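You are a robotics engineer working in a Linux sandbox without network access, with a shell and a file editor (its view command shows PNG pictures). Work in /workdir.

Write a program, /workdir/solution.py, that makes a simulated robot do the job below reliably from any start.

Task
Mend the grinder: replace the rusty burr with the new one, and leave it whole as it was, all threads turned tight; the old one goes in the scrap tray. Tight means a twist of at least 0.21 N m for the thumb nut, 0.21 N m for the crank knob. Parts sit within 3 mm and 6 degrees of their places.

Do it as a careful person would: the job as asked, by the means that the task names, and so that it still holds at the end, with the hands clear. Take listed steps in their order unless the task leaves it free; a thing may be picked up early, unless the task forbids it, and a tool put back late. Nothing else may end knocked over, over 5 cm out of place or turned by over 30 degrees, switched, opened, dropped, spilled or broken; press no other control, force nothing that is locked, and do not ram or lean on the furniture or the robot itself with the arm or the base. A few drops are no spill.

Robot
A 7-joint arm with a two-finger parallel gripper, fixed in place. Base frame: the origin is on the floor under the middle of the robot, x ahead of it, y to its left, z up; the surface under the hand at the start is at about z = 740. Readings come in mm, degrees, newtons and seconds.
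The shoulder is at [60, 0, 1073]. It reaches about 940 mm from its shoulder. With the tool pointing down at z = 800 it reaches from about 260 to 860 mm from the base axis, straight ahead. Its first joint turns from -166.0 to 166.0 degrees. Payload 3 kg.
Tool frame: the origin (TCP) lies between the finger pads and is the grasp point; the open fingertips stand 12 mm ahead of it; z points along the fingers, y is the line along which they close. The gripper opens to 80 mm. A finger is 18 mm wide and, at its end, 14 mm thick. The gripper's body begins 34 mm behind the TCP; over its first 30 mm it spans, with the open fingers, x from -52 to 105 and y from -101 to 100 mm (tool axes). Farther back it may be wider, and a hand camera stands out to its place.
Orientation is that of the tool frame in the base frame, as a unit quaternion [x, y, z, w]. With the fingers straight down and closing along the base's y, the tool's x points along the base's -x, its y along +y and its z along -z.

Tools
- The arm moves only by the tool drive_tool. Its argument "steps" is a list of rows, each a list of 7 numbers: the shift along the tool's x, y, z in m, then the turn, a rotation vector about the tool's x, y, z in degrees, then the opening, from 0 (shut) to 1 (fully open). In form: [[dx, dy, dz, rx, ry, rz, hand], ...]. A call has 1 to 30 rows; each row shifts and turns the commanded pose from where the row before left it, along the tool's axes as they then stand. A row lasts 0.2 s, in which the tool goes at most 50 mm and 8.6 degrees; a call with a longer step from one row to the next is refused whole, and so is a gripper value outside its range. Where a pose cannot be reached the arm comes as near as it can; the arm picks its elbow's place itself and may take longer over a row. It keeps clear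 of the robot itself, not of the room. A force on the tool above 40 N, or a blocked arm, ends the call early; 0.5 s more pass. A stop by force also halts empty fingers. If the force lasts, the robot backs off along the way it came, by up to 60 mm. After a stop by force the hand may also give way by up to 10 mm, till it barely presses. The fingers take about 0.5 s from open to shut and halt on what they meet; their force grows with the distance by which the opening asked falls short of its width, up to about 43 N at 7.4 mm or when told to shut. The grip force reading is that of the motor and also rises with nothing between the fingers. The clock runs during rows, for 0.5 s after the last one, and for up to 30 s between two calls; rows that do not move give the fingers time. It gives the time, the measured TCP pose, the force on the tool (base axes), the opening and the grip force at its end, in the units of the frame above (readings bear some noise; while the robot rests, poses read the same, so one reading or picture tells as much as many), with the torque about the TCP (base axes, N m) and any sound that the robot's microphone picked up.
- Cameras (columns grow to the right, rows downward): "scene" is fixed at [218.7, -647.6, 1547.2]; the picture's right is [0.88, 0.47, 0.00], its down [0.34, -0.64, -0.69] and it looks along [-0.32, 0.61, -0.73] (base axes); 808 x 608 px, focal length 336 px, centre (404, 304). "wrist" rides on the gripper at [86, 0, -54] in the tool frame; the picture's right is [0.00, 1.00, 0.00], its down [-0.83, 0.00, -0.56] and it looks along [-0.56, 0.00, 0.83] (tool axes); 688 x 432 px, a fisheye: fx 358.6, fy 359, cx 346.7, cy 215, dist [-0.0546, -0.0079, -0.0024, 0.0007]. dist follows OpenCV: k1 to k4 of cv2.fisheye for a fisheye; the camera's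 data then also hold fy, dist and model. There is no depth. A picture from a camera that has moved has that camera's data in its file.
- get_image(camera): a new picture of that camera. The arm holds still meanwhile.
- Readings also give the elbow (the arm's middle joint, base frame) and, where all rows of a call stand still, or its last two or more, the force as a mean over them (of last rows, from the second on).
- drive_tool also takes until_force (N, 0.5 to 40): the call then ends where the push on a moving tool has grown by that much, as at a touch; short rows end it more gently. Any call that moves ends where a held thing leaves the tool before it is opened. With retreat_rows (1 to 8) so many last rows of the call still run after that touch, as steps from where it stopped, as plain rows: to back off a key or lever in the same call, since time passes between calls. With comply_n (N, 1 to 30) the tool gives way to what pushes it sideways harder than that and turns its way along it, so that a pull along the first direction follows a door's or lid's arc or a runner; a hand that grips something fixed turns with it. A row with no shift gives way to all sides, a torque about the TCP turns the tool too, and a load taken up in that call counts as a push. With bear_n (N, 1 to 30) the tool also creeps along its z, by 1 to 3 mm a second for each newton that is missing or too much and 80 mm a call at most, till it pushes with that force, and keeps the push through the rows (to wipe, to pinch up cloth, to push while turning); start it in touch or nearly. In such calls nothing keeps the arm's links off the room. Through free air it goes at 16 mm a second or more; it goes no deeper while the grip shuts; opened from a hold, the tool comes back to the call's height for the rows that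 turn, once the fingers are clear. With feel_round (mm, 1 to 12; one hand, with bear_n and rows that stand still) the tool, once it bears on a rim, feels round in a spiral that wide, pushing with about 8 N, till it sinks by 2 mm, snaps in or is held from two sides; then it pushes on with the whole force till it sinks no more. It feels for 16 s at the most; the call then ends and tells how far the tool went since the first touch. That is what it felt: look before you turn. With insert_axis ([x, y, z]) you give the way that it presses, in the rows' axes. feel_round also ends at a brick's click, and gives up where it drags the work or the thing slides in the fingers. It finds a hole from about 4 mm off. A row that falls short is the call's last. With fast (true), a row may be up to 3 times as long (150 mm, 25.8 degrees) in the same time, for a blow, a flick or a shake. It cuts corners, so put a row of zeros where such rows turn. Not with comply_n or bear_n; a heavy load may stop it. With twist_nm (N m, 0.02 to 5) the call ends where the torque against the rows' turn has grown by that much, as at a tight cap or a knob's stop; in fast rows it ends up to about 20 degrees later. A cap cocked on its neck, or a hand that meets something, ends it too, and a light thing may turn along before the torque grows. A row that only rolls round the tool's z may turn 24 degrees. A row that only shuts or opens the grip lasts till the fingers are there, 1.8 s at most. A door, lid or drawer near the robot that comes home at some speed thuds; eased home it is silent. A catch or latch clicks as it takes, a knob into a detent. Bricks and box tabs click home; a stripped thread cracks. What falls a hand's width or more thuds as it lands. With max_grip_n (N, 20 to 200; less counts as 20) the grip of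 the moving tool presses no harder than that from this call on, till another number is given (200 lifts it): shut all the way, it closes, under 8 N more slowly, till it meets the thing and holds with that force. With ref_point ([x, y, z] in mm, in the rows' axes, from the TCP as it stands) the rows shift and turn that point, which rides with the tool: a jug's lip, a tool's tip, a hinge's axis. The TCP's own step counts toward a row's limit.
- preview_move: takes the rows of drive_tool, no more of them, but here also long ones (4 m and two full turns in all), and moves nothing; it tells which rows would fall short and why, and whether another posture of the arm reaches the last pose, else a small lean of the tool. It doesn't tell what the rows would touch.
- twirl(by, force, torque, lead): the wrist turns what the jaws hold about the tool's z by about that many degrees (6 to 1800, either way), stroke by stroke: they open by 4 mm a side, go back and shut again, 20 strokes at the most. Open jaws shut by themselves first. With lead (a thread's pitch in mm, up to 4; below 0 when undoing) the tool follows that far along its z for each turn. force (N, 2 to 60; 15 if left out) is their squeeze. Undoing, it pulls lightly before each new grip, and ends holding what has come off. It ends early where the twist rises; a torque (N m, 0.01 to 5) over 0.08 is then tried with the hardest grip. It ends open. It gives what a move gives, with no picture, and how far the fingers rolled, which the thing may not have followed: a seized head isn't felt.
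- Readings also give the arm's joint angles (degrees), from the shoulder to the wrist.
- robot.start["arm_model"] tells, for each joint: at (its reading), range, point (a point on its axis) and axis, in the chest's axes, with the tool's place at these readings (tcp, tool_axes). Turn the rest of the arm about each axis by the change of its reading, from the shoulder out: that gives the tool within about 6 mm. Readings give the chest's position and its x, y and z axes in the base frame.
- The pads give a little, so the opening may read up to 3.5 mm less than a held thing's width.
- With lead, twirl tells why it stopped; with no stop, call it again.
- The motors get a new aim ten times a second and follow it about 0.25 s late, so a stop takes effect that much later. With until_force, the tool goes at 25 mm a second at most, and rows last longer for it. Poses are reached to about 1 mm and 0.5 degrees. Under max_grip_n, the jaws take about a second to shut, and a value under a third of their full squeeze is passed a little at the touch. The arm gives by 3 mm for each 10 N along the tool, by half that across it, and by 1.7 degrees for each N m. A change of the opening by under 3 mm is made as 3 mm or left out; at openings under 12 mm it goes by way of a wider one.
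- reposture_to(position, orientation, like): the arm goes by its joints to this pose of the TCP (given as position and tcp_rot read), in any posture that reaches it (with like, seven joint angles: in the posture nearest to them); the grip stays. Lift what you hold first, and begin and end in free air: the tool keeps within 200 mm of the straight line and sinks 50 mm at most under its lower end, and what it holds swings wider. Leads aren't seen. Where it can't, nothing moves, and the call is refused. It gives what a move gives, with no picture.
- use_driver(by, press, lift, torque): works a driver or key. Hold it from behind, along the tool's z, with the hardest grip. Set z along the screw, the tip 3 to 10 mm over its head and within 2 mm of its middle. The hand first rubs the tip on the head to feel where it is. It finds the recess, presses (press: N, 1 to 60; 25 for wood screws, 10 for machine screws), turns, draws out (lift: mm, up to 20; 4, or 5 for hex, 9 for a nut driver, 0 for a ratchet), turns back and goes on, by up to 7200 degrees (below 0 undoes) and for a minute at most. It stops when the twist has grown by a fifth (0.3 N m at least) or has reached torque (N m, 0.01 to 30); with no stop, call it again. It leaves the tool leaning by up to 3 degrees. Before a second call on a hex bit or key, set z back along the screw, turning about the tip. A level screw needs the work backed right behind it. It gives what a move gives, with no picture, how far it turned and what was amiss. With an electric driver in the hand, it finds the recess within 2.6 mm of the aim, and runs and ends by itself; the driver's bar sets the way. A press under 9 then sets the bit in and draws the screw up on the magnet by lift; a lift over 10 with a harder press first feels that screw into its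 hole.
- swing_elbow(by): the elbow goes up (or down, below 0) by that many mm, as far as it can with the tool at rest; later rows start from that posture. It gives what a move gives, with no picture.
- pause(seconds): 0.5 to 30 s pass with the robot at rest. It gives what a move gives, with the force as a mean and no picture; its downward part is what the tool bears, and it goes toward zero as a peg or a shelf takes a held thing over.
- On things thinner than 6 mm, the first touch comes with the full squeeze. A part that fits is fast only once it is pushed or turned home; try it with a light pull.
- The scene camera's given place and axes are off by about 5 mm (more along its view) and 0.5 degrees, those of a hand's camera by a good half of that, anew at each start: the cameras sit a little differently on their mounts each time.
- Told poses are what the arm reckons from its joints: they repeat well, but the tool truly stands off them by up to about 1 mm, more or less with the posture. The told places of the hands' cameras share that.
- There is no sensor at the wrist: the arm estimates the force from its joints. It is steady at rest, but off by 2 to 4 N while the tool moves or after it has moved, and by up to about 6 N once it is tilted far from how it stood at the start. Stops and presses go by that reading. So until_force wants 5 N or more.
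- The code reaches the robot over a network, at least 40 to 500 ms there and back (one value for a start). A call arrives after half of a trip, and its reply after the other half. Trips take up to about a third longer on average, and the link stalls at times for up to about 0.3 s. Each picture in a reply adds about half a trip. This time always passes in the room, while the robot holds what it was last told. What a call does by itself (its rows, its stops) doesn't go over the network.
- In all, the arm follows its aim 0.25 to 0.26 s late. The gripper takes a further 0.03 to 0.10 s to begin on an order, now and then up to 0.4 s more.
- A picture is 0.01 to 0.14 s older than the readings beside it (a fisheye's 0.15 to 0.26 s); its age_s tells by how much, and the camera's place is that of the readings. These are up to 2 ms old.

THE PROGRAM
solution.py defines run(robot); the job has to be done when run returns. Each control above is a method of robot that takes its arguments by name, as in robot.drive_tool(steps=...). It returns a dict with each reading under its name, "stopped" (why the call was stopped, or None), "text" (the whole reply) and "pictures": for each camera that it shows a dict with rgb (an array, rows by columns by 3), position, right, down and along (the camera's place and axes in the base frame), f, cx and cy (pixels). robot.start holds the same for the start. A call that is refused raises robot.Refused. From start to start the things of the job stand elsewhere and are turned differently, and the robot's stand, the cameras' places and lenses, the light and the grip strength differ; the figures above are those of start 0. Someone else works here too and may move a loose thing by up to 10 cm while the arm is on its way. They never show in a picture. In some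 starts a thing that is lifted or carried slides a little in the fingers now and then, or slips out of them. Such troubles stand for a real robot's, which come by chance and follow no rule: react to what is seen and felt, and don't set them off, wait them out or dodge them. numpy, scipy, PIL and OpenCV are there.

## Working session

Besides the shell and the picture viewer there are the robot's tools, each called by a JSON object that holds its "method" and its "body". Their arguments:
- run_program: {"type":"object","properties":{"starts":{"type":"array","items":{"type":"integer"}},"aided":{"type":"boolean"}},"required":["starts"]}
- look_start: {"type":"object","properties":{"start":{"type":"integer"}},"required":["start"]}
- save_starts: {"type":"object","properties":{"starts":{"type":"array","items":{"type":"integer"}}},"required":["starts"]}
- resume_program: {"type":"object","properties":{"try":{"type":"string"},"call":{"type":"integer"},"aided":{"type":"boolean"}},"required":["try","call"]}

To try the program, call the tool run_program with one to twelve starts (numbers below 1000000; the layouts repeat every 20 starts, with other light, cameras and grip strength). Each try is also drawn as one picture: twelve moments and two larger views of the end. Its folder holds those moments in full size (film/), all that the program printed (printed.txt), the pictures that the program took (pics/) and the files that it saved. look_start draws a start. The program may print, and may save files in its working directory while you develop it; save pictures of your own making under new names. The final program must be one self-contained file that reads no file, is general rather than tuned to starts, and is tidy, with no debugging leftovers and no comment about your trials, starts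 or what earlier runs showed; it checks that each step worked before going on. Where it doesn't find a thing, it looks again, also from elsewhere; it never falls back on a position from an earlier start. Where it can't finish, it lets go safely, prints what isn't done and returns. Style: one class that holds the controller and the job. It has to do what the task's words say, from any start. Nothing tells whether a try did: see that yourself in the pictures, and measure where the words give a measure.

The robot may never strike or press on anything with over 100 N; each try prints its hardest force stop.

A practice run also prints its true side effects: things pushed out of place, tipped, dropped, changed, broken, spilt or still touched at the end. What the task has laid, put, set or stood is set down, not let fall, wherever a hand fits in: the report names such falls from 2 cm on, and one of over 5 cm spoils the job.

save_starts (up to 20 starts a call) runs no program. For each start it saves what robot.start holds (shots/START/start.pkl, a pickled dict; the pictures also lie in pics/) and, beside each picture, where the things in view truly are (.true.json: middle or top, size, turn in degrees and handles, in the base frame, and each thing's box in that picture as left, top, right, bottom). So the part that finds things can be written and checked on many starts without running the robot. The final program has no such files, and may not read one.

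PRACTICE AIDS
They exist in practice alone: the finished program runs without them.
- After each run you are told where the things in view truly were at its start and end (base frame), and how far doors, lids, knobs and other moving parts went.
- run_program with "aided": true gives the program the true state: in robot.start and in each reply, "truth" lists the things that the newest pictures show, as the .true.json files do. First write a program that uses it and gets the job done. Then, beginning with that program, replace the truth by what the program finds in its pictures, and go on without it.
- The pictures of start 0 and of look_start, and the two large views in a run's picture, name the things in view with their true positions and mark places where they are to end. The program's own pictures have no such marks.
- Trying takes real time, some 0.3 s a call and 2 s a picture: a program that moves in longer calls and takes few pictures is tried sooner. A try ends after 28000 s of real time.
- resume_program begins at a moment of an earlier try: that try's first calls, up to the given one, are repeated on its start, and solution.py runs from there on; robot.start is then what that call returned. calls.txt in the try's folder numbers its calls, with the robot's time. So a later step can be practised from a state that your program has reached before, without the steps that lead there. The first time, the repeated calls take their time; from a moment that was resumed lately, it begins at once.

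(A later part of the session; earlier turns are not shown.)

```bash
cd /workdir; cp -r src dev/bak/src_053; cat src/f_job.py
```

```text
# ---------------------------------------------------------------- controller and job

ALOFT = 1090.0
CAUGHT = 1.7  # a hand that stays this far short of its aim bears on something
CELL = 5
MAP_STEPS = span(700, CELL)
ON_BENCH, ANYHOW = (4, 4, 0.1, 1e-3, 1e-3, 8), (3, 3, 3, 6, 6, 6)


class Mender:
    """Drives the arm, keeps track of where things are, and does the job.

    A step that goes wrong raises RuntimeError; it is then tried afresh from what the camera shows.
    """

    def __init__(self, robot):
        self.robot = robot
        self.shoulder = np.add(robot.start["chest position"], robot.start["arm_model"]["point"][0])
        self.note(robot.start)
        self.aim, self.opening = self.tool, 80.0
        self.cramped, self.missed = False, []
        self.mount = np.eye(4)
        self.grinder = self.bench_hue = self.bare = self.backdrop = None
        self.at, self.mounted = {}, set(STRIP)
        self.holding = self.held = None

    # ------------------------------------------------------------ moving

    def note(self, reading):
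        self.reading = reading
        self.tool = pose(*reading["position"], *Rotation.from_quat(reading["tcp_rot"]).as_rotvec(degrees=True))

    def drive(self, way, **options):
        """Goes through pairs of pose and opening; tells whether it got to the end."""
        for first in range(0, len(way), 30):
            rows, aim = [], self.aim
            for goal, opening in way[first:first + 30]:
                step, aim = between(aim, goal), goal
                rows.append(np.round([*step[:3] / 1000, *step[3:], opening / 80], 7).tolist())
            self.note(self.robot.drive_tool(steps=rows, **options))
            self.aim, self.opening = self.tool if self.reading["stopped"] else aim, opening
            if self.holding and self.reading["width"] < 0.6 * PARTS[self.holding].width:
                name, self.holding = self.holding, None
                self.at[name] = self.tool @ self.held
                raise RuntimeError(f"the {name} slipped out of the fingers")
            if self.reading["stopped"]:
                return False
        return True

    def move(self, poses):
        """Goes through free air and comes to rest.  The aim follows what is read, so errors don't add up."""
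        for way, allowed in ((poses, 12), (poses[-1:], 4)):
            if not self.drive([(goal, self.opening) for goal in line(self.aim, way[0]) + way[1:] + way[-1:] * 2]):
                raise RuntimeError("the hand was stopped on its way")
            error = np.linalg.norm(between(self.aim, self.tool))
            self.aim = blend(self.aim, self.tool, 1 if error > 4 else 0.3)
            if error <= 4:
                return
            if error > allowed:
                self.cramped = True
                self.missed.append(course_of(poses[-1], self.shoulder))
                raise RuntimeError("the hand fell short of its goal")

    def press(self, goal, pace=5.0, **options):
        """Goes toward a pose that may lie in touch; gives by how much the hand stays above it."""
        self.drive([(step, self.opening) for step in line(self.aim, goal, pace) + [goal]], **options)
        return self.tool[2, 3] - goal[2, 3]

    def creep(self, goal, force=12):
        """Goes up or down till something is in the way; gives by how much the hand stays above the goal.

        The force reading is rough, so a stop counts only if the hand then fails to follow a further small step.
        """
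        for _ in range(30):
            gap = abs(self.press(goal, 8, until_force=force))
            if not self.reading["stopped"] or abs(self.press(blend(self.aim, goal, 3 / max(gap, 3)), 3)) > CAUGHT:
                break
        return self.tool[2, 3] - goal[2, 3]

    def jaws(self, opening, **options):
        self.drive([(self.aim, opening)] * 2, **options)

    def bend(self, joints):
        """Takes the arm by its joints to this posture; tells whether it found a way."""
        goal = hand_of(joints, self.robot.start)
        try:
            self.note(self.robot.reposture_to(position=goal[:3, 3].tolist(), like=[float(angle) for angle in joints],
                                              orientation=Rotation.from_matrix(goal[:3, :3]).as_quat().tolist()))
        except self.robot.Refused:
            return False
        self.aim = self.tool
        return True

    def easy_posture(self):
        """Joint angles with the elbow high and the hand aloft and plumb, about where it is now."""
        _, azimuth, _, bearing, _ = course_of(self.aim, self.shoulder)
        return min(azimuth, BEFORE_MAST), 1, 0, 114, 0, 65, 180 - np.clip(bearing, 130, 280)

    def unfold(self):
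        """Takes the easy posture.  An arm that is hooked round the mast backs off and goes over the top of it."""
        if not self.bend(self.easy_posture()) and course_of(self.aim, self.shoulder)[1] > BEFORE_MAST:
            self.move([hand_of(OVER_MAST[0], self.robot.start)])
            if not all(self.bend(joints) for joints in OVER_MAST):
                raise RuntimeError("the arm finds no way past the mast")

    def straighten(self):
        """Where the arm has crept round or fallen short, lifts the hand high and takes the easy posture."""
        limits = (100, 161) if course_of(self.aim, self.shoulder)[4] > 40 or self.holding else (55, 120)
        if self.cramped or (np.abs(self.reading["joint angles"])[[2, 4]] > limits).any():
            self.cramped = False
            self.drive([(step, self.opening) for step in line(self.aim, at_height(self.aim, ALOFT))])
            self.bend(self.easy_posture())

    def travel(self, goal):
        """Goes straight up, across over everything that is known, and straight down."""
        self.straighten()
        way = sweep(self.aim, goal, self.shoulder)
        height = max(self.aim[2, 3], goal[2, 3])
        if self.backdrop is not None:
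            tops = np.maximum(self.tops(), self.grinder[2, 3])
            height = max(height, *(step[2, 3] + 14 - self.headroom(step, tops) for step in way))
        way = [at_height(step, height) for step in way]
        self.move(line(self.aim, way[0]) + way + way[-1:] + line(way[-1], goal))

    # ------------------------------------------------------------ what is where

    def seat(self, name):
        x, z = PARTS[name].seat
        return self.grinder @ pose(x, 0, z)

    def things(self, *but):
        """Shapes and poses of all that stands about, but for the named parts and the held one."""
        loose = [(PARTS[name].shape, frame) for name, frame in self.at.items() if name not in (*but, self.holding)]
        return [(BASE, self.grinder)] + loose

    def cells(self, points):
        steps = (apply(np.linalg.inv(self.grinder), points)[..., :2] - MAP_STEPS[0]) / CELL
        return tuple(np.clip(np.rint(steps).astype(int), 0, len(MAP_STEPS) - 1).T)

    def map_points(self, height=0.0):
        return apply(self.grinder, grid(MAP_STEPS, MAP_STEPS, [height])).reshape(len(MAP_STEPS), -1, 3)

    def tops(self, *but, margin=2):
        """Map of the heights of things, widened by some cells; zero over bare bench."""
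        tops = self.backdrop.copy()
        for shape, frame in self.things(*but):
            points = apply(frame, shape.edges[:, :3])
            np.maximum.at(tops, self.cells(points), points[:, 2])
        return ndimage.maximum_filter(tops, 2 * margin + 1)

    def bulk(self, opening=None):
        """Points all over the hand and its load, in the tool's frame."""
        jaws = corners(fingers(self.reading["width"] if opening is None else opening), 4)
        load = [apply(self.held, PARTS[self.holding].shape.edges[::3, :3])] if self.holding else []
        return np.vstack([HAND, jaws, *load])

    def headroom(self, hand, tops, opening=None):
        """How far the hand, the wrist and the load stay above the map's things."""
        points = np.vstack([apply(hand, self.bulk(opening)), apply(wrist_of(hand, self.shoulder), WRIST)])
        return (points[:, 2] - tops[self.cells(points)]).min()

    def leeway(self, hand):
        """By how much a pose lies within reach; below zero if the hand has twice fallen short of one like it."""
        course = course_of(hand, self.shoulder)
        misses = sum((abs(course - missed) < (60, 20, 150, 20, 7)).all() for missed in self.missed)
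        return -1.0 if misses > 1 else spare_reach(hand, self.shoulder)

    def over_grinder(self, x, y, z, turn, lean=0.0):
        return self.grinder @ hand_pose(x, y, z, turn, lean)

    def within_reach(self, hand):
        course = course_of(hand, self.shoulder)
        return hand_at([np.clip(course[0], 380, 720), *course[1:]], self.shoulder)

    def with_headroom(self, hand):
        return raised(hand, max(0, 14 - self.headroom(hand, self.tops(), self.opening)))

    def vantage(self, hand):
        return self.with_headroom(self.within_reach(hand))

    # ------------------------------------------------------------ looking

    def shoot(self):
        picture = self.robot.get_image(camera="wrist")["pictures"]["wrist"]
        return develop(picture, self.mount, self.tool, self.reading["width"])

    def look_from(self, hand):
        self.travel(hand)
        return self.shoot()

    def find_grinder(self):
        azimuth = course_of(self.tool, self.shoulder)[1]
        for swing in (0, -35, 35, -70, 70, -105, 105):
            view = hand_at([450, np.clip(azimuth + swing, -120, BEFORE_MAST), 1120, 180, 0], self.shoulder)
            sure, self.grinder = spot_grinder(self.look_from(view), 740)
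            if sure > 0.55:
                return
        raise RuntimeError("the grinder is not to be seen")

    def survey(self):
        """Measures the grinder and the camera's mount, maps the bench, and finds the loose things."""
        self.mount, self.backdrop = np.eye(4), None
        self.unfold()
        self.find_grinder()
        high = [self.within_reach(self.over_grinder(0, y, 340, turn))
                for y, turn in ((-200, -90), (-70, 0), (-70, 180))]
        near = [self.over_grinder(*view) for view in ((0, -10, 250, 75), (40, 0, 215, 0), (0, 0, 225, 0, 35),
                                                      (0, -40, 215, -90), (-40, 0, 215, 180), (0, 0, 225, 180, 35))]
        shots = [self.look_from(view) for view in high[:2] + near + high[2:]]
        rough = refine(shots, WHOLE, self.grinder, [9, 9, 9, 0.01, 0.01, 5], reaches=(20, 12))
        self.mount, self.grinder, shots = calibrate(shots, WHOLE, upright(rough))
        if agreement(shots, WHOLE, self.grinder) < 0.5:
            raise RuntimeError("the pictures of the grinder don't agree")
        self.at = {name: self.seat(name) for name in STRIP}
        self.map_bench(shots)
        wide = shots[:2] + shots[-1:]
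        for name in ("tray", "new burr"):
            places = [place for shot in wide for place in self.blots(name, shot)]
            if not (self.spot(name, wide, places, rests(name)[:1]) or self.hunt(name)):
                raise RuntimeError(f"the {name} is not to be seen")

    def map_bench(self, shots):
        """Notes where bare wood is.  What stands behind the grinder counts as a tall board leaning back."""
        nearby = apply(self.grinder, outline(rod(140, 0, 1), 0, 5)[0])
        self.bench_hue = np.median([hue(pick_pixels(shot.rgb, project(shot, nearby))) for shot in shots[:2]], (0, 1))
        points = self.map_points()
        wood, red = ([pick_pixels(coloured(shot, colour, self.bench_hue), project(shot, points)) for shot in shots]
                     for colour in (WOOD, RED))
        plate = in_solids([slab(95, 70, -1, 1)], apply(np.linalg.inv(self.grinder), points))
        self.bare = ~ndimage.binary_opening(~np.any(wood + [np.sum(red, 0) > 2, plate], 0), np.ones((9, 9)))
        depth = CELL * np.cumsum(~self.bare & (MAP_STEPS > 0), axis=1)
        self.bare &= depth == 0
        self.backdrop = np.where(depth > 0, self.grinder[2, 3] + np.minimum(15 + 2.2 * depth, 270), 0)

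    def tinted(self, name, shot):
        """Mask of the pixels that have a thing's colour or gleam."""
        return coloured(shot, PARTS[name].colour, self.bench_hue) | (shot.rgb[..., 1] > 240) & shot.room

    def is_twin(self, name, shots, frame):
        """Whether the colour at this pose is rather that of the other part with the same shape."""
        own, other = (sum(self.tinted(which, shot)[covered(shot, PARTS[name].shape.solids, frame)].sum()
                          for shot in shots) for which in (name, TWINS.get(name, name)))
        return other > own

    def blots(self, name, shot):
        """Places on the bench where the shot shows a thing's colour, or something that is neither wood nor known."""
        part, points = PARTS[name], self.map_points()
        known = [ndimage.binary_dilation(covered(shot, shape.solids, frame), iterations=3)
                 for shape, frame in self.things(name)]
        light = shot.rgb[..., 1]
        contrast = abs(np.log((light + 8) / (cv2.medianBlur(light.astype(np.uint8), 101) + 8.0)))
        odd = (~coloured(shot, WOOD, self.bench_hue) | (contrast > 0.45)) & ~np.any(known, 0)
        own = self.tinted(name, shot) & ~np.any(known[1:], 0)
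        size, height = part.shape.solids[0].a / CELL, np.median(part.shape.edges[:, 2])
        marks = pick_pixels((0.5 * odd + 0.5 * own) * shot.room, project(shot, points + [0, 0, height]))
        score = ndimage.gaussian_filter(marks, 0.6 * size) - 1.3 * ndimage.gaussian_filter(marks, 2 * size)
        near = np.linalg.norm(points - shot.camera[:3, 3], axis=2) < 680
        in_reach = np.linalg.norm(points - self.shoulder, axis=2) < 990
        return [points[cell] for cell in peaks(score * (self.bare & near & in_reach), 0.12, 8, 3)]

    def likeliest(self, name, shots, starts, slack):
        """Of the fits from these starts that sink neither into the bench nor into the grinder, the best."""
        shape, fixed, fits = PARTS[name].shape, self.things(name, *self.at.keys() - self.mounted), [(0.0, None)]
        for start in starts:
            sure, frame = best_fit(shots, shape, [start], slack, self.things(name))
            points = apply(frame, corners(shape.solids, 2))
            sunk = [in_shape(other, apply(np.linalg.inv(place), points), -3) for other, place in fixed]
            if np.any(sunk, 0).mean() < 0.04 and points[:, 2].min() > self.grinder[2, 3] - 2.5:
                fits.append((sure, frame))
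        return max(fits, key=lambda fit: fit[0])

    def spot(self, name, shots, places, ways):
        """Looks for a loose thing about these places, lying in one of these ways; tells whether it is there."""
        part, others, level = PARTS[name], self.things(name), self.grinder[2, 3]
        best, slack = (0.6, ANYHOW) if len(ways) > 1 else (0.53, ON_BENCH)
        found = None
        for place, way in product(places, ways):
            period = 360 if 5 < tilt_of(way) < 175 else part.period
            frames = [pose(*place, rz=yaw) @ way for yaw in range(0, period or 1, 10)]
< truncated lines 282-567 >
...unscrew(self, name):
        """Undoes the part between the open fingers till it follows a light pull."""
        part = PARTS[name]
        to_end, room = self.stroke_span(name)
        hand, hold = self.aim @ pose(rz=to_end), np.linalg.inv(self.aim) @ self.at[name]
        left = part.thread - between(self.seat(name), self.at[name])[2]
        for turned in np.arange(0, 360 * (part.thread + 4), room):
            self.stroke(name, raised(hand, min(turned / 360, left)), -room)
            if turned + room > 360 * left:
                rest = self.aim
                if self.press(raised(rest, 3)) > -1 and self.press(raised(rest, 5)) > -1.2:
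                    self.holding, self.held = name, hold
                    return
                self.press(rest)
        raise RuntimeError(f"the {name} does not come off")

    def run_down(self, name):
        """Screws the part between the open fingers on, till it is just short of bearing."""
        to_end, room = self.stroke_span(name)
        hand = self.aim @ pose(rz=to_end - room)
        for turned in np.arange(0, 360 * FREE_TURNS - room, room):
            self.stroke(name, raised(hand, -turned / 360), room, 2 if turned < 540 else 0.6)
        self.jaws(PARTS[name].opening)

    def twist(self, name, hand, limit):
        """Grips a threaded part and turns it on by a short stroke; tells whether the twist rose to the limit."""
        self.stroke(name, hand, 0)
        self.drive([(hand @ pose(rz=turn), 0) for turn in range(4, 61, 4)], twist_nm=limit)
        return "torque" in (self.reading["stopped"] or "")

    def tighten(self, name):
        """Turns a threaded part on till it resists three times running, then nips it up.

        Both limits lie well over the twist that is asked, as the reading is rough.
        """
        self.reach_into_grinder(name)
        hand, firm = self.aim @ pose(rz=-30), 0
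        for _ in range(24):
            firm = firm + 1 if self.twist(name, hand, TIGHT) else 0
            if firm == 3:
                self.twist(name, hand, NIPPED)
                self.twist(name, hand, NIPPED)
                self.jaws(PARTS[name].opening)
                return self.check_seat(name)
        raise RuntimeError(f"the {name} does not get tight")

    # ------------------------------------------------------------ the job

    def reach_into_grinder(self, name):
        """Brings the open fingers round a part that is on the grinder."""
        hand = self.grinder_grip(name)
        drift = self.seen_seat(name, self.look_before(name, hand)) @ np.linalg.inv(self.seat(name))
        self.at[name] = drift @ self.at[name]
        self.lower_to(drift @ hand)

    def take_off(self, name):
        if name not in self.mounted:
            return
        self.reach_into_grinder(name)
        if PARTS[name].thread:
            self.unscrew(name)
        else:
            self.close_on(name)
        self.park(name)

    def park(self, name):
        """Draws the held part off the grinder, if it is on it, and stands it on the bench."""
        rise = self.clear_height(name) - (self.aim @ self.held)[2, 3] if name in self.mounted else 20
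        top = raised(self.aim, max(rise, 0))
        if self.creep(raised(self.aim, np.clip(rise, 0, 20)), 20) < -3:
            raise RuntimeError(f"the {name} is stuck")
        self.move(line(self.aim, top, 12))
        self.mounted.discard(name)
        self.check_hold(self.shoot())
        bearing, lean = course_of(self.aim, self.shoulder)[3:]
        if tilt_of(self.aim @ self.held) < 6:
            self.set_down(self.free_spot(self.stance(), (35, 55, 80) if lean > 40 else (bearing, 180, 120, 240)))
        else:
            self.lay_down(lean)
            self.stand_up(name)

    def clear_height(self, name):
        """The height at which a part's foot is free of its shaft or stud."""
        return self.grinder[2, 3] + (78 if PARTS[name].seat[0] else 148) + 12

    def fetch(self, name):
        """Takes a part off the bench with a grip that fits at the grinder, moving it first if need be."""
        part, turn = PARTS[name], yaw_of(pad_axes(self.seat_grips(name)[0])) - yaw_of(self.grinder)
        for _ in range(3):
            if len(part.heights) == 1:
                if self.pick(name, self.choices_from_above(name, [0]), 1):
                    return
                self.pick_from_above(name)
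                self.park(name)
            else:
                if self.pick(name, [(yaw_of(self.at[name]) + turn + extra - 90, LEAN) for extra in part.turns], 10):
                    return
                self.pick_from_above(name)
                offset = yaw_of(pad_axes(np.linalg.inv(self.held))) - turn
                self.set_down(self.free_spot(self.stance(), offset + np.array([45, 30, 65, 90, 120]), turn))
        raise RuntimeError(f"the hand has no room to grip the {name}")

    def line_up(self, name):
        """From one picture of part and grinder, the hand's pose that has the held part in its seat."""
        shot = self.shoot()
        if self.check_hold(shot) > 4:
            raise RuntimeError(f"the {name} tipped in the fingers")
        return self.seated_hand(name, self.seen_seat(name, shot))

    def seated_hand(self, name, seat):
        """The hand's pose that has the held part in the seat, turned as suits the hand best."""
        period = PARTS[name].period
        hand = seat @ np.linalg.inv(self.held)
        turn = min((wrap(yaw_of(pad_axes(grip)) - yaw_of(pad_axes(hand))) for grip in self.seat_grips(name)), key=abs)
        return seat @ pose(rz=turn - (wrap(turn, period) if period else 0)) @ np.linalg.inv(self.held)

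    def feel_in(self, hand):
        """Moves a part that bears on a rim round in a small spiral; gives the pose at which it sank."""
        axes = pad_axes(hand)
        wiggle = 0.7 if self.holding == "hopper" else 3.0
        for radius in (0.8, 1.5, 2.2, 3.0):
            angles = np.linspace(0, 2 * np.pi, int(8 + 4 * radius))
            way = [axes @ pose(radius * np.cos(a), radius * np.sin(a), rz=wiggle * np.sin(3 * a)) for a in angles]
            self.drive([(step @ np.linalg.inv(axes) @ hand, 0) for step in way])
            if self.press(hand) < CAUGHT:
                return pose(*(self.tool - hand)[:2, 3]) @ hand
        raise RuntimeError(f"the {self.holding} does not go on")

    def sink(self, home, height):
        """Lowers the held part to this height over its seat, feeling it in wherever it catches.

        Takes and gives the hand's pose that has the part in its seat.
        """
        for _ in range(6):
            goal = raised(home, height)
            far = self.aim[2, 3] > goal[2, 3] + 8
            if (self.creep(goal) if far else self.press(goal, 3)) < CAUGHT:
                return home
            bearing = at_height(home, self.tool[2, 3] - 3)
            if self.press(bearing, 3) > CAUGHT:
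                home = at_height(self.feel_in(bearing), home[2, 3])
        raise RuntimeError(f"the {self.holding} keeps catching")

    def put_on(self, name):
        part, seat = PARTS[name], self.seat(name)
        self.take_off(name)
        self.fetch(name)
        self.travel(raised(self.seated_hand(name, seat), self.clear_height(name) - seat[2, 3]))
        self.mounted.add(name)
        home, rims = self.line_up(name), np.subtract(part.rims, part.seat[1])
        self.move([at_height(home, self.aim[2, 3])])
        self.sink(home, rims[0] + 4)
        home = self.line_up(name)
        for rim in rims:
            home = self.sink(self.sink(home, rim + 2.5), rim - 3)
        home = self.sink(home, part.thread + 2)
        if not 0.5 < self.press(raised(home, part.thread - 2.5), 3) < 4.5:
            raise RuntimeError(f"the {name} does not come to rest at the right height")
        self.let_go()
        if part.thread:
            self.move([grip_on(part, raised(home @ self.held, part.thread), yaw_of(self.seat_grips(name)[0]), 0)])
            self.run_down(name)
        self.check_seat(name)

    def judge_seat(self, name, shots):
        """Checks that the shots show a part in its seat.

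        They tell heights only roughly, and not a burr's turn; those are felt as the part goes on.
        """
        part, seat = PARTS[name], self.seat(name)
        slack = [2, 2, 2 if len(part.heights) == 1 else 0.1, 1, 1, 5 if part.period > 90 else 1e-3]
        sure, frame = best_fit(shots, part.shape, [seat], slack, self.things(name))
        x, y, z, rx, ry, rz = between(seat, frame)
        if sure < 0.4 or np.hypot(x, y) > 3 or abs(z) > 4 or max(np.hypot(rx, ry), abs(rz)) > 5.5:
            raise RuntimeError(f"the {name} does not sit right")

    def check_seat(self, name):
        self.at[name] = self.seat(name)
        self.move(line(self.aim, raised(self.aim, 55), 20))
        self.judge_seat(name, [self.shoot()])

    def over_tray(self):
        """The hand's pose that stands the held part in the tray."""
        tray, tops = self.at["tray"], self.tops()
        azimuth = course_of(tray, self.shoulder)[1]
        for x, bearing in product((0, -25, 25), range(90, 375, 15)):
            hand = pose(*apply(tray, [x, 0, 4]), rz=azimuth + bearing) @ self.stance()
            if self.leeway(hand) > 5 and self.headroom(hand, tops, PARTS[self.holding].opening) > 4:
                return hand
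        raise RuntimeError("the hand has no room over the tray")

    def in_tray(self, name):
        inside = np.linalg.inv(self.at["tray"]) @ self.at[name]
        return bool(in_solids([slab(68, 53, -5, 55)], apply(inside, PARTS[name].shape.edges[:, :3])).all())

    def sees_tray(self, view, name):
        """Whether the tray's colour fills its outline where it is thought to be, but for the named part."""
        shot = self.look_from(view)
        part = covered(shot, PARTS[name].shape.solids, self.tool @ self.held if self.holding else self.at[name])
        tray = covered(shot, TRAY.solids, self.at["tray"]) & shot.room & ~part
        return np.sum(tray & coloured(shot, RED, self.bench_hue)) > 0.85 * np.sum(tray)

    def scrap(self, name):
        reach, azimuth, z = course_of(self.at["tray"], self.shoulder)[:3]
        view = self.vantage(hand_at([reach, azimuth, z + 150, 180, 0], self.shoulder))
        if not (self.sees_tray(view, name) or self.hunt("tray")):
            raise RuntimeError("the tray is not to be seen")
        if self.in_tray(name):
            return
        self.pick_from_above(name)
        if not self.sees_tray(raised(self.over_tray(), 110), name):
            raise RuntimeError("the tray is not where it was")
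        self.set_down(self.over_tray())
        if not self.in_tray(name):
            raise RuntimeError(f"the {name} is not in the tray")

    def look_over(self):
        """Checks from two sides that the outer parts are all in their seats."""
        shots = [self.look_from(self.vantage(self.over_grinder(x, 0, 215, turn))) for x, turn in ((40, 0), (-40, 180))]
        for name in ("hopper", "left nut", "right nut", "bridge", "crank", "knob"):
            self.judge_seat(name, shots)

    # ------------------------------------------------------------ after a mishap

    def locate(self, name):
        by_seat = np.linalg.norm((self.at[name] - self.seat(name))[:2, 3]) < 30
        if not (by_seat and self.spot_on_grinder(name, False) or self.hunt(name) or self.spot_on_grinder(name, True)):
            raise RuntimeError(f"the {name} is not to be seen")

    def handy(self, name):
        """Whether the job can go on with a part as it is now."""
        if name in self.mounted or name == "rusty burr" and self.in_tray(name):
            return True
        standing = tilt_of(self.at[name]) < 1 and abs(self.at[name][2, 3] - self.grinder[2, 3]) < 1
        return standing and self.free_grip(name, self.choices_from_above(name), 1) is not None

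    def rescue(self, name):
        """Takes a part that has fallen over or is hemmed in, and puts it in the open as upright as the hand can."""
        maps = [np.maximum(self.tops(name, margin=margin), self.grinder[2, 3]) for margin in (2, 1, 0)]
        for tops, (hand, opening, lean) in product(maps, rescue_grips(name, self.at[name])):
            if self.leeway(hand) > 10 and self.headroom(hand, tops, opening) > 0:
                break
        else:
            raise RuntimeError(f"the hand has no room to take the {name} up")
        self.opening = opening
        self.travel(self.with_headroom(raised(hand, 45)))
        self.lower_to(hand)
        self.jaws(0, max_grip_n=GRIP)
        self.holding, self.held = name, np.linalg.inv(self.tool) @ self.at[name]
        self.move(line(self.aim, raised(self.aim, 20), 8))
        self.lay_down(lean)

    def stand_up(self, name):
        for _ in range(5):
            if self.handy(name):
                return
            self.rescue(name)
        raise RuntimeError(f"the {name} does not come to stand")

    def recover(self, name):
        """Gets the hand empty and the part to a known place from which it can be taken."""
        if self.holding:
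            self.park(name)
        else:
            self.jaws(np.clip(self.reading["width"], PARTS[name].opening, 80))
            self.locate(name)
            self.stand_up(name)

    def attempt(self, action, *names):
        """Does one thing; tells whether it worked."""
        try:
            action(*names)
        except (RuntimeError, self.robot.Refused) as trouble:
            print(f"Trouble: {trouble}.")
            return False
        return True

    def persist(self, step, *names):
        """Tries a step, and again after each recovery; tells whether it worked in the end."""
        return self.attempt(step, *names) or any(
            all(self.attempt(self.recover, name) for name in names) and self.attempt(step, *names) for _ in range(5))

    def ground(self):
        """Lowers the held part onto whatever is under it and lets go."""
        self.creep(at_height(self.aim, self.grinder[2, 3]))
        self.let_go()

    def withdraw(self):
        self.jaws(min(self.reading["width"] + 10, 80))
        self.move(line(self.aim, at_height(self.aim, ALOFT)))

    def work(self):
        plan = [(self.survey,)] + [(self.take_off, name) for name in STRIP]
        for name in BUILD:
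            plan += [(self.put_on, name)] + [(self.tighten, threaded) for threaded in TIGHTEN_AFTER.get(name, ())]
        plan += [(self.scrap, "rusty burr"), (self.look_over,)]
        while plan and self.persist(*plan[0]):
            del plan[0]
        if self.holding:
            self.attempt(self.park, self.holding)
        if self.holding:
            self.attempt(self.ground)
        self.attempt(self.withdraw)
        left = [" the ".join([step.__name__.replace("_", " "), *names]) for step, *names in plan]
        print(f"Not done: {', '.join(left)}." if left else "The grinder is mended.")


def run(robot):
    Mender(robot).work()
```

```bash
cd /workdir; sed -n 280,570p src/f_job.py
```

```text
            period = 360 if 5 < tilt_of(way) < 175 else part.period
            frames = [pose(*place, rz=yaw) @ way for yaw in range(0, period or 1, 10)]
            by_plate = in_solids([slab(120, 85, -1, 1)], apply(np.linalg.inv(self.grinder), place))
            shifts = grid(span(30, 2), span(30, 2), (0, 5, 10) if by_plate else (0,))
            starts = search(shots, part.shape, frames, shifts, others, keep=2)
            sure, frame = self.likeliest(name, shots, starts, slack)
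            if sure > best + 0.03 and not self.is_twin(name, shots, frame):
                best, found = sure, frame
        if found is None:
            return False
        standing = tilt_of(found) < 5 and found[2, 3] < level + 2.5
        self.at[name] = at_height(upright(found), level) if standing else found
        self.mounted.discard(name)
        return True

    def examine(self, name, place):
        """Looks for a thing at one place, from close by and from three sides; first for parts it may have pushed."""
        reach, azimuth, z = course_of(pose(*place), self.shoulder)[:3]
        views = [hand_at([reach, azimuth, z + 100, bearing, 0], self.shoulder) for bearing in (320, 200, 80)]
        shots = [self.look_from(self.vantage(view)) for view in views]
        for other in sorted(self.at.keys() - self.mounted - {name, "tray"}):
            was, standing = self.at[other][:3, 3], rests(other)[:1]
            if np.linalg.norm(was - place) < 100 and not self.spot(other, shots, [was], standing):
                self.spot(other, shots, [place], standing)
        return self.spot(name, shots, [place], rests(name))

    def hunt(self, name):
        """Looks for a thing on the bench: about where it was, then from one high place after another."""
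        places = [(0, -200, -90), (0, -50, 180), (0, -50, 0), (-300, -150, -90), (300, -150, -90), (0, -50, 75)]
        views = [self.over_grinder(x, y, 300, turn) for x, y, turn in places]
        if name in self.at:
            x, y, _ = apply(np.linalg.inv(self.grinder), self.at[name][:3, 3])
            views.insert(0, self.over_grinder(x, y - 50, 210, -90))
        examined = []
        for view in views:
            for place in self.blots(name, self.look_from(self.vantage(view))):
                if all(np.linalg.norm(place - other) > 20 for other in examined):
                    examined.append(place)
                    if self.examine(name, place):
                        return True
        return False

    def lumps(self, name, shots):
        """Points over the grinder's plate where several shots show a part's colour, small known things aside."""
        axes = span(99, 3), span(66, 3), np.arange(15, 165, 3)
        points = apply(self.grinder, grid(*axes)).reshape(*map(len, axes), 3)
        votes = 0
        for shot in shots:
            known = [covered(shot, [s for s in shape.solids if min(s.a, s.b) < 16], frame)
                     for shape, frame in self.things(name, "hopper")]
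            own = self.tinted(name, shot) & ~ndimage.binary_dilation(np.any(known, 0), iterations=2)
            votes = votes + pick_pixels(own, project(shot, points)) / len(shots)
        return [points[cell] for cell in peaks(ndimage.gaussian_filter(votes ** 2, 1.5), 0.15, 6, 3)]

    def spot_on_grinder(self, name, anywhere):
        """Looks for a part on the grinder: on its axis, caught askew there, or anywhere that its colour shows."""
        part, seat, others = PARTS[name], self.seat(name), self.things(name)
        views = ((0, -10, 250, 75), (0, 0, 225, 180, 35), (0, -10, 225, -90, 15), (0, 0, 225, 0, 35))
        shots = [self.look_from(self.over_grinder(*view)) for view in views]
        middle, nearby = pose(z=np.median(part.shape.edges[:, 2])), grid(*[span(15, 3)] * 3)
        rises = grid([0], [0], np.arange(0, self.clear_height(name) - seat[2, 3] - 10, 1.5))
        trials = [(seat @ middle, 0, 6, rises), (raised(seat, 9) @ middle, 24, 8, nearby)]
        if anywhere:
            trials += [(pose(*lump), 180, 18, nearby) for lump in self.lumps(name, shots)]
        best, found = 0.5, None
        for place, most, step, shifts in trials:
            frames = [place @ turn @ np.linalg.inv(middle) for turn in attitudes(part.period, most, step)]
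            starts = search(shots, part.shape, frames, shifts, others, keep=5)
            sure, frame = self.likeliest(name, shots, [seat] + starts, ANYHOW)
            if sure > best + 0.05:
                best, found = sure, frame
            if best > 0.68:
                break
        if found is not None:
            self.at[name] = found
            self.mounted.discard(name)
            if tilt_of(found) < 30 and np.linalg.norm((found - seat)[:2, 3]) < part.shape.bores[0].a:
                self.mounted.add(name)
        return found is not None

    def confirm(self, name, shots, least=0.44):
        """Measures a standing part about where it is thought to be; tells whether the last shot shows it there."""
        part, others = PARTS[name], self.things(name)
        slack = [*ON_BENCH[:5], ON_BENCH[5] if part.period else 1e-3]
        frames = [self.at[name] @ pose(rz=turn) for turn in span(20 if part.period else 0, 5)]
        starts = frames[::2] + search(shots[:1], part.shape, frames, grid(span(8, 1), span(8, 1), [0]), others)
        frame = best_fit(shots, part.shape, starts, slack, others)[1]
        there = best_fit(shots[-1:], part.shape, [frame], slack, others)[0] > least
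        if there:
            self.at[name] = frame
        return there

    def seen_seat(self, name, shot):
        """A part's seat as this shot shows the grinder, which takes out the arm's error in this posture."""
        others = self.things()[1:] + ([(PARTS[name].shape, self.tool @ self.held)] if self.holding else [])
        grinder = refine([shot], BASE, self.grinder, [1, 1, 0.02, 1e-3, 1e-3, 0.2], others, reaches=(4, 2.5, 2))
        return grinder @ np.linalg.inv(self.grinder) @ self.seat(name)

    def check_hold(self, shot):
        """Measures the held part between the fingers; gives how far it has tipped.

        It counts as having spun, slid far or tipped only where that fits clearly better.
        """
        part, others, axes = PARTS[self.holding], self.things(), pad_axes(self.tool)
        before = self.tool @ self.held
        spin = 5 if part.period else 1e-3
        slack = [0.1, 0.3, 1.0 if tilt_of(self.tool) > 140 else 0.05, 0.02, 0.02, spin]
        sure, frame = best_fit([shot], part.shape, [before], slack, others, axes)
        spun = [before @ pose(rz=angle) for angle in span(21, 7) if part.period == 180]
        fit = best_fit([shot], part.shape, spun, slack, others, axes)
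        if fit[0] > sure + 0.04:
            sure, frame = fit
        for aside, tip, gain in ((0, 0, 0.12), (10, 20, 0.22)):
            tipped = [axes @ pose(ry=angle) @ np.linalg.inv(axes) @ frame for angle in span(tip, 4)]
            slides = grid(span(aside, 0.7), [0], span(12, 0.5)) @ axes[:3, :3].T
            slack = [0.1 + aside / 5, 0.3, 2, 0.02, 0.02 + tip / 5, spin]
            fit = best_fit([shot], part.shape, search([shot], part.shape, tipped, slides, others), slack, others, axes)
            if fit[0] > sure + gain:
                sure, frame = fit
        self.held = np.linalg.inv(self.tool) @ frame
        return np.linalg.norm(between(before, frame)[3:5])

    # ------------------------------------------------------------ gripping

    def seat_grips(self, name):
        """The hand's poses for a part in its seat, best first."""
        part, seat = PARTS[name], self.seat(name)
        yaw = yaw_of(seat)
        if part.thread:
            return [grip_on(part, seat, yaw + (0 if part.seat[0] > 0 else 180), 0)]
        if len(part.heights) == 1:
            return [grip_on(part, seat, yaw + turn, 0) for turn in part.turns]
        easy = wrap(course_of(seat, self.shoulder)[1] + 20 - yaw - 90)
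        clear_of_studs = 15 if name == "ring" else 22
        return [grip_on(part, seat, yaw + 90 + np.clip(easy, -clear_of_studs, clear_of_studs), LEAN)]

    def grinder_grip(self, name):
        """The hand's pose for a part as it is on the grinder; leaning, it comes from where the shaft leaves it room."""
        part, seat, hand = PARTS[name], self.seat(name), self.seat_grips(name)[0]
        shift = (self.at[name] - seat)[:3] @ [0, 0, part.heights[-1], 1]
        if len(part.heights) > 1:
            turns = range(0, 101, 20)
        else:
            turns = [wrap(yaw_of(self.at[name]) - yaw_of(seat), part.period) if part.period else 0]
        hands = [pose(*shift) @ seat @ pose(rz=turn) @ np.linalg.inv(seat) @ hand for turn in turns]
        return min(hands, key=lambda h: (self.leeway(h) < 0, max(shift @ pad_axes(h)[:3, 0], 9)))

    def free_grip(self, name, choices, least):
        """Of pairs of heading and lean for gripping a loose part, the first with ample room, or else the roomiest."""
        part, tops, into = PARTS[name], self.tops(name), np.linalg.inv(self.at[name])
        hands = [grip_on(part, self.at[name], *choice) for choice in choices]
        hands = [hand for hand in hands if not in_solids(part.shape.solids, apply(into @ hand, HAND), 8).any()]
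        rooms = [min(self.leeway(hand), self.headroom(hand, tops, part.opening), 15) for hand in hands]
        return hands[np.argmax(rooms)] if max(rooms) > least else None

    def look_before(self, name, hand):
        """Opens the fingers for a part and looks down at it from over the hand's pose for gripping it."""
        self.opening = PARTS[name].opening
        view = raised(hand, 55)
        if tilt_of(hand) > 175 and self.leeway(view @ pose(x=-45)) > 15:
            view = view @ pose(x=-45)
        return self.look_from(self.with_headroom(view))

    def lower_to(self, hand):
        above, near = at_height(hand, self.aim[2, 3]), raised(hand, 28)
        self.move(line(self.aim, above) + [above] + line(above, near))
        if self.creep(hand) > 2:
            raise RuntimeError("something is in the fingers' way")
        self.move([hand])

    def close_on(self, name):
        """Grips a part.  If it stands askew, the pads square it up."""
        self.jaws(0, max_grip_n=GRIP)
        held = np.linalg.inv(self.tool) @ self.at[name]
        axis = held[:3, 2]
        if not -2.5 < self.reading["width"] - PARTS[name].width < 2.5 + 35 * abs(axis[1]):
            raise RuntimeError(f"the fingers missed the {name}")
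        self.holding, self.held = name, pose(0, 0, 0, *np.degrees(np.cross(axis, axis * [1, 0, 1]))) @ held

    def let_go(self):
        name, self.holding = self.holding, None
        self.at[name] = self.tool @ self.held
        self.jaws(np.clip(self.reading["width"] + 10, PARTS[name].opening, 80))

    def pick(self, name, choices, least):
        """Takes a loose part with one of the grips, if any leaves the least room asked.

        The part is measured from above, and again between the fingers, where their shadow may hide much of it.
        """
        hand = self.free_grip(name, choices, least)
        if hand is None:
            return False
        onto = np.linalg.inv(self.at[name]) @ hand
        shots = [self.look_before(name, hand)]
        if self.confirm(name, shots):
            self.lower_to(self.at[name] @ onto)
            if self.confirm(name, shots + [self.shoot()], 0.25):
                self.move([self.at[name] @ onto])
                self.close_on(name)
                return True
        raise RuntimeError(f"the {name} is not where it was")

    def choices_from_above(self, name, leans=(0, 10, 15, 20, -15, -20, 27, -27, 35)):
        part, heading = PARTS[name], yaw_of(pad_axes(self.aim))
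        turns = part.turns if len(part.heights) == 1 else ANY_TURN
        headings = sorted((yaw_of(self.at[name]) + turn for turn in turns), key=lambda h: abs(wrap(h - heading)))
        return [(h, lean) for lean in leans for h in headings]

    def pick_from_above(self, name):
        if not self.pick(name, self.choices_from_above(name), 1):
            raise RuntimeError(f"the hand has no room to grip the {name}")

    # ------------------------------------------------------------ setting down

    def stance(self):
        """The hand's pose, heading along x, that stands the held part upright on the origin."""
        hand = np.linalg.inv(self.held)
        return pose(rz=-yaw_of(pad_axes(hand))) @ hand

    def free_spot(self, stance, bearings, next_turn=None, ample=85):
        """The hand's pose, from its stance and one of the bearings, that has the held part well apart from all else.

        With next_turn, the leaning hand can take it again there at that turn from its x.
        """
        part, tops, points = PARTS[self.holding], self.tops(), self.map_points()
        room = CELL * ndimage.distance_transform_edt(self.bare & (tops == 0))
        ranges, ways = (np.linalg.norm(points[..., :2] - origin[:2], axis=2)
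                        for origin in (self.shoulder, self.seat(self.holding)[:, 3]))
        cost = ways + abs(ranges - 560) / 2 - 3 * np.minimum(room, ample)
        spots = sorted(map(tuple, np.argwhere(room[::4, ::4] > 40) * 4), key=lambda cell: cost[cell])
        for cell, bearing in product(spots, bearings):
            hand = pose(*points[cell], rz=course_of(pose(*points[cell]), self.shoulder)[1] + bearing) @ stance
            stand = hand @ self.held
            hands = [hand] if next_turn is None else [hand, grip_on(part, stand, yaw_of(stand) + next_turn, LEAN)]
            if (room[self.cells(apply(stand, part.shape.edges[::5, :3]))].min() > 35
                    and min(self.leeway(h) for h in hands) > 55
                    and min(self.headroom(h, tops, 80) for h in hands) > 15):
                return hand
        raise RuntimeError(f"there is no room to set the {self.holding} down")

    def set_down(self, hand):
        """Lowers the held part till it stands, lets go and looks at it."""
        name = self.holding
        point, heading = (hand @ self.held)[:3, 3], yaw_of(pad_axes(hand))
        self.check_hold(self.look_from(raised(hand, 25)))
        hand = pose(*point, rz=heading) @ self.stance()
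        self.move(line(self.aim, raised(hand, 20)) + line(raised(hand, 20), raised(hand, 5), 8))
        if not any(self.press(raised(hand, -depth), 3) > 1 for depth in (2, 4, 6, 8)):
            raise RuntimeError(f"the {name} found nothing to stand on")
        self.let_go()
        self.at[name] = at_height(upright(self.at[name]), point[2])
        self.move(line(self.aim, raised(hand, 55), 20))
        if not self.confirm(name, [self.shoot()]):
            raise RuntimeError(f"the {name} did not stay where it was put")

    def lay_down(self, lean):
        """Puts the held part on the bench as it hangs in the hand at this lean, and looks how it comes to rest."""
        name, stance = self.holding, hand_pose(0, 0, 0, 0, lean)
        stance = raised(stance, -apply(stance, self.bulk())[:, 2].min())
        hand = self.free_spot(stance, (90, 75) if lean > 40 else (180, 240, 120), ample=120)
        self.travel(raised(hand, 20))
        self.creep(hand)
        self.let_go()
        if not self.examine(name, at_height(self.at[name], self.grinder[2, 3])[:3, 3]):
            self.locate(name)

    # ------------------------------------------------------------ threads

    def stroke_span(self, name):
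        """The hand's pose at the clockwise end of its room round a threaded part, and that room."""
        hand = self.seat_grips(name)[0]
        bearing = course_of(hand, self.shoulder)[3]
        room = 46 if PARTS[name].seat[0] else 360
        low, high = max(bearing - room, 70), min(bearing + room, 350)
        return bearing - low, high - low

    def stroke(self, name, hand, turn, push=0.0):
        """Opens, goes back to the pose hand, grips the part and turns it."""
        back = course_of(self.aim, self.shoulder)[3] - course_of(hand, self.shoulder)[3]
        here, gripping = hand @ pose(rz=-back), raised(hand, -push)
        way = [(step, PARTS[name].opening) for step in [self.aim, here, *roll(here, back)]]
        way += [(step, 0) for step in [hand, gripping, *roll(gripping, turn)]]
        if not self.drive(way, max_grip_n=GRIP):
            raise RuntimeError(f"the hand was stopped while turning the {name}")
        if abs(self.reading["width"] - PARTS[name].width) > 2.5:
            raise RuntimeError(f"the fingers missed the {name}")

    def unscrew(self, name):
        """Undoes the part between the open fingers till it follows a light pull."""
        part = PARTS[name]
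        to_end, room = self.stroke_span(name)
```

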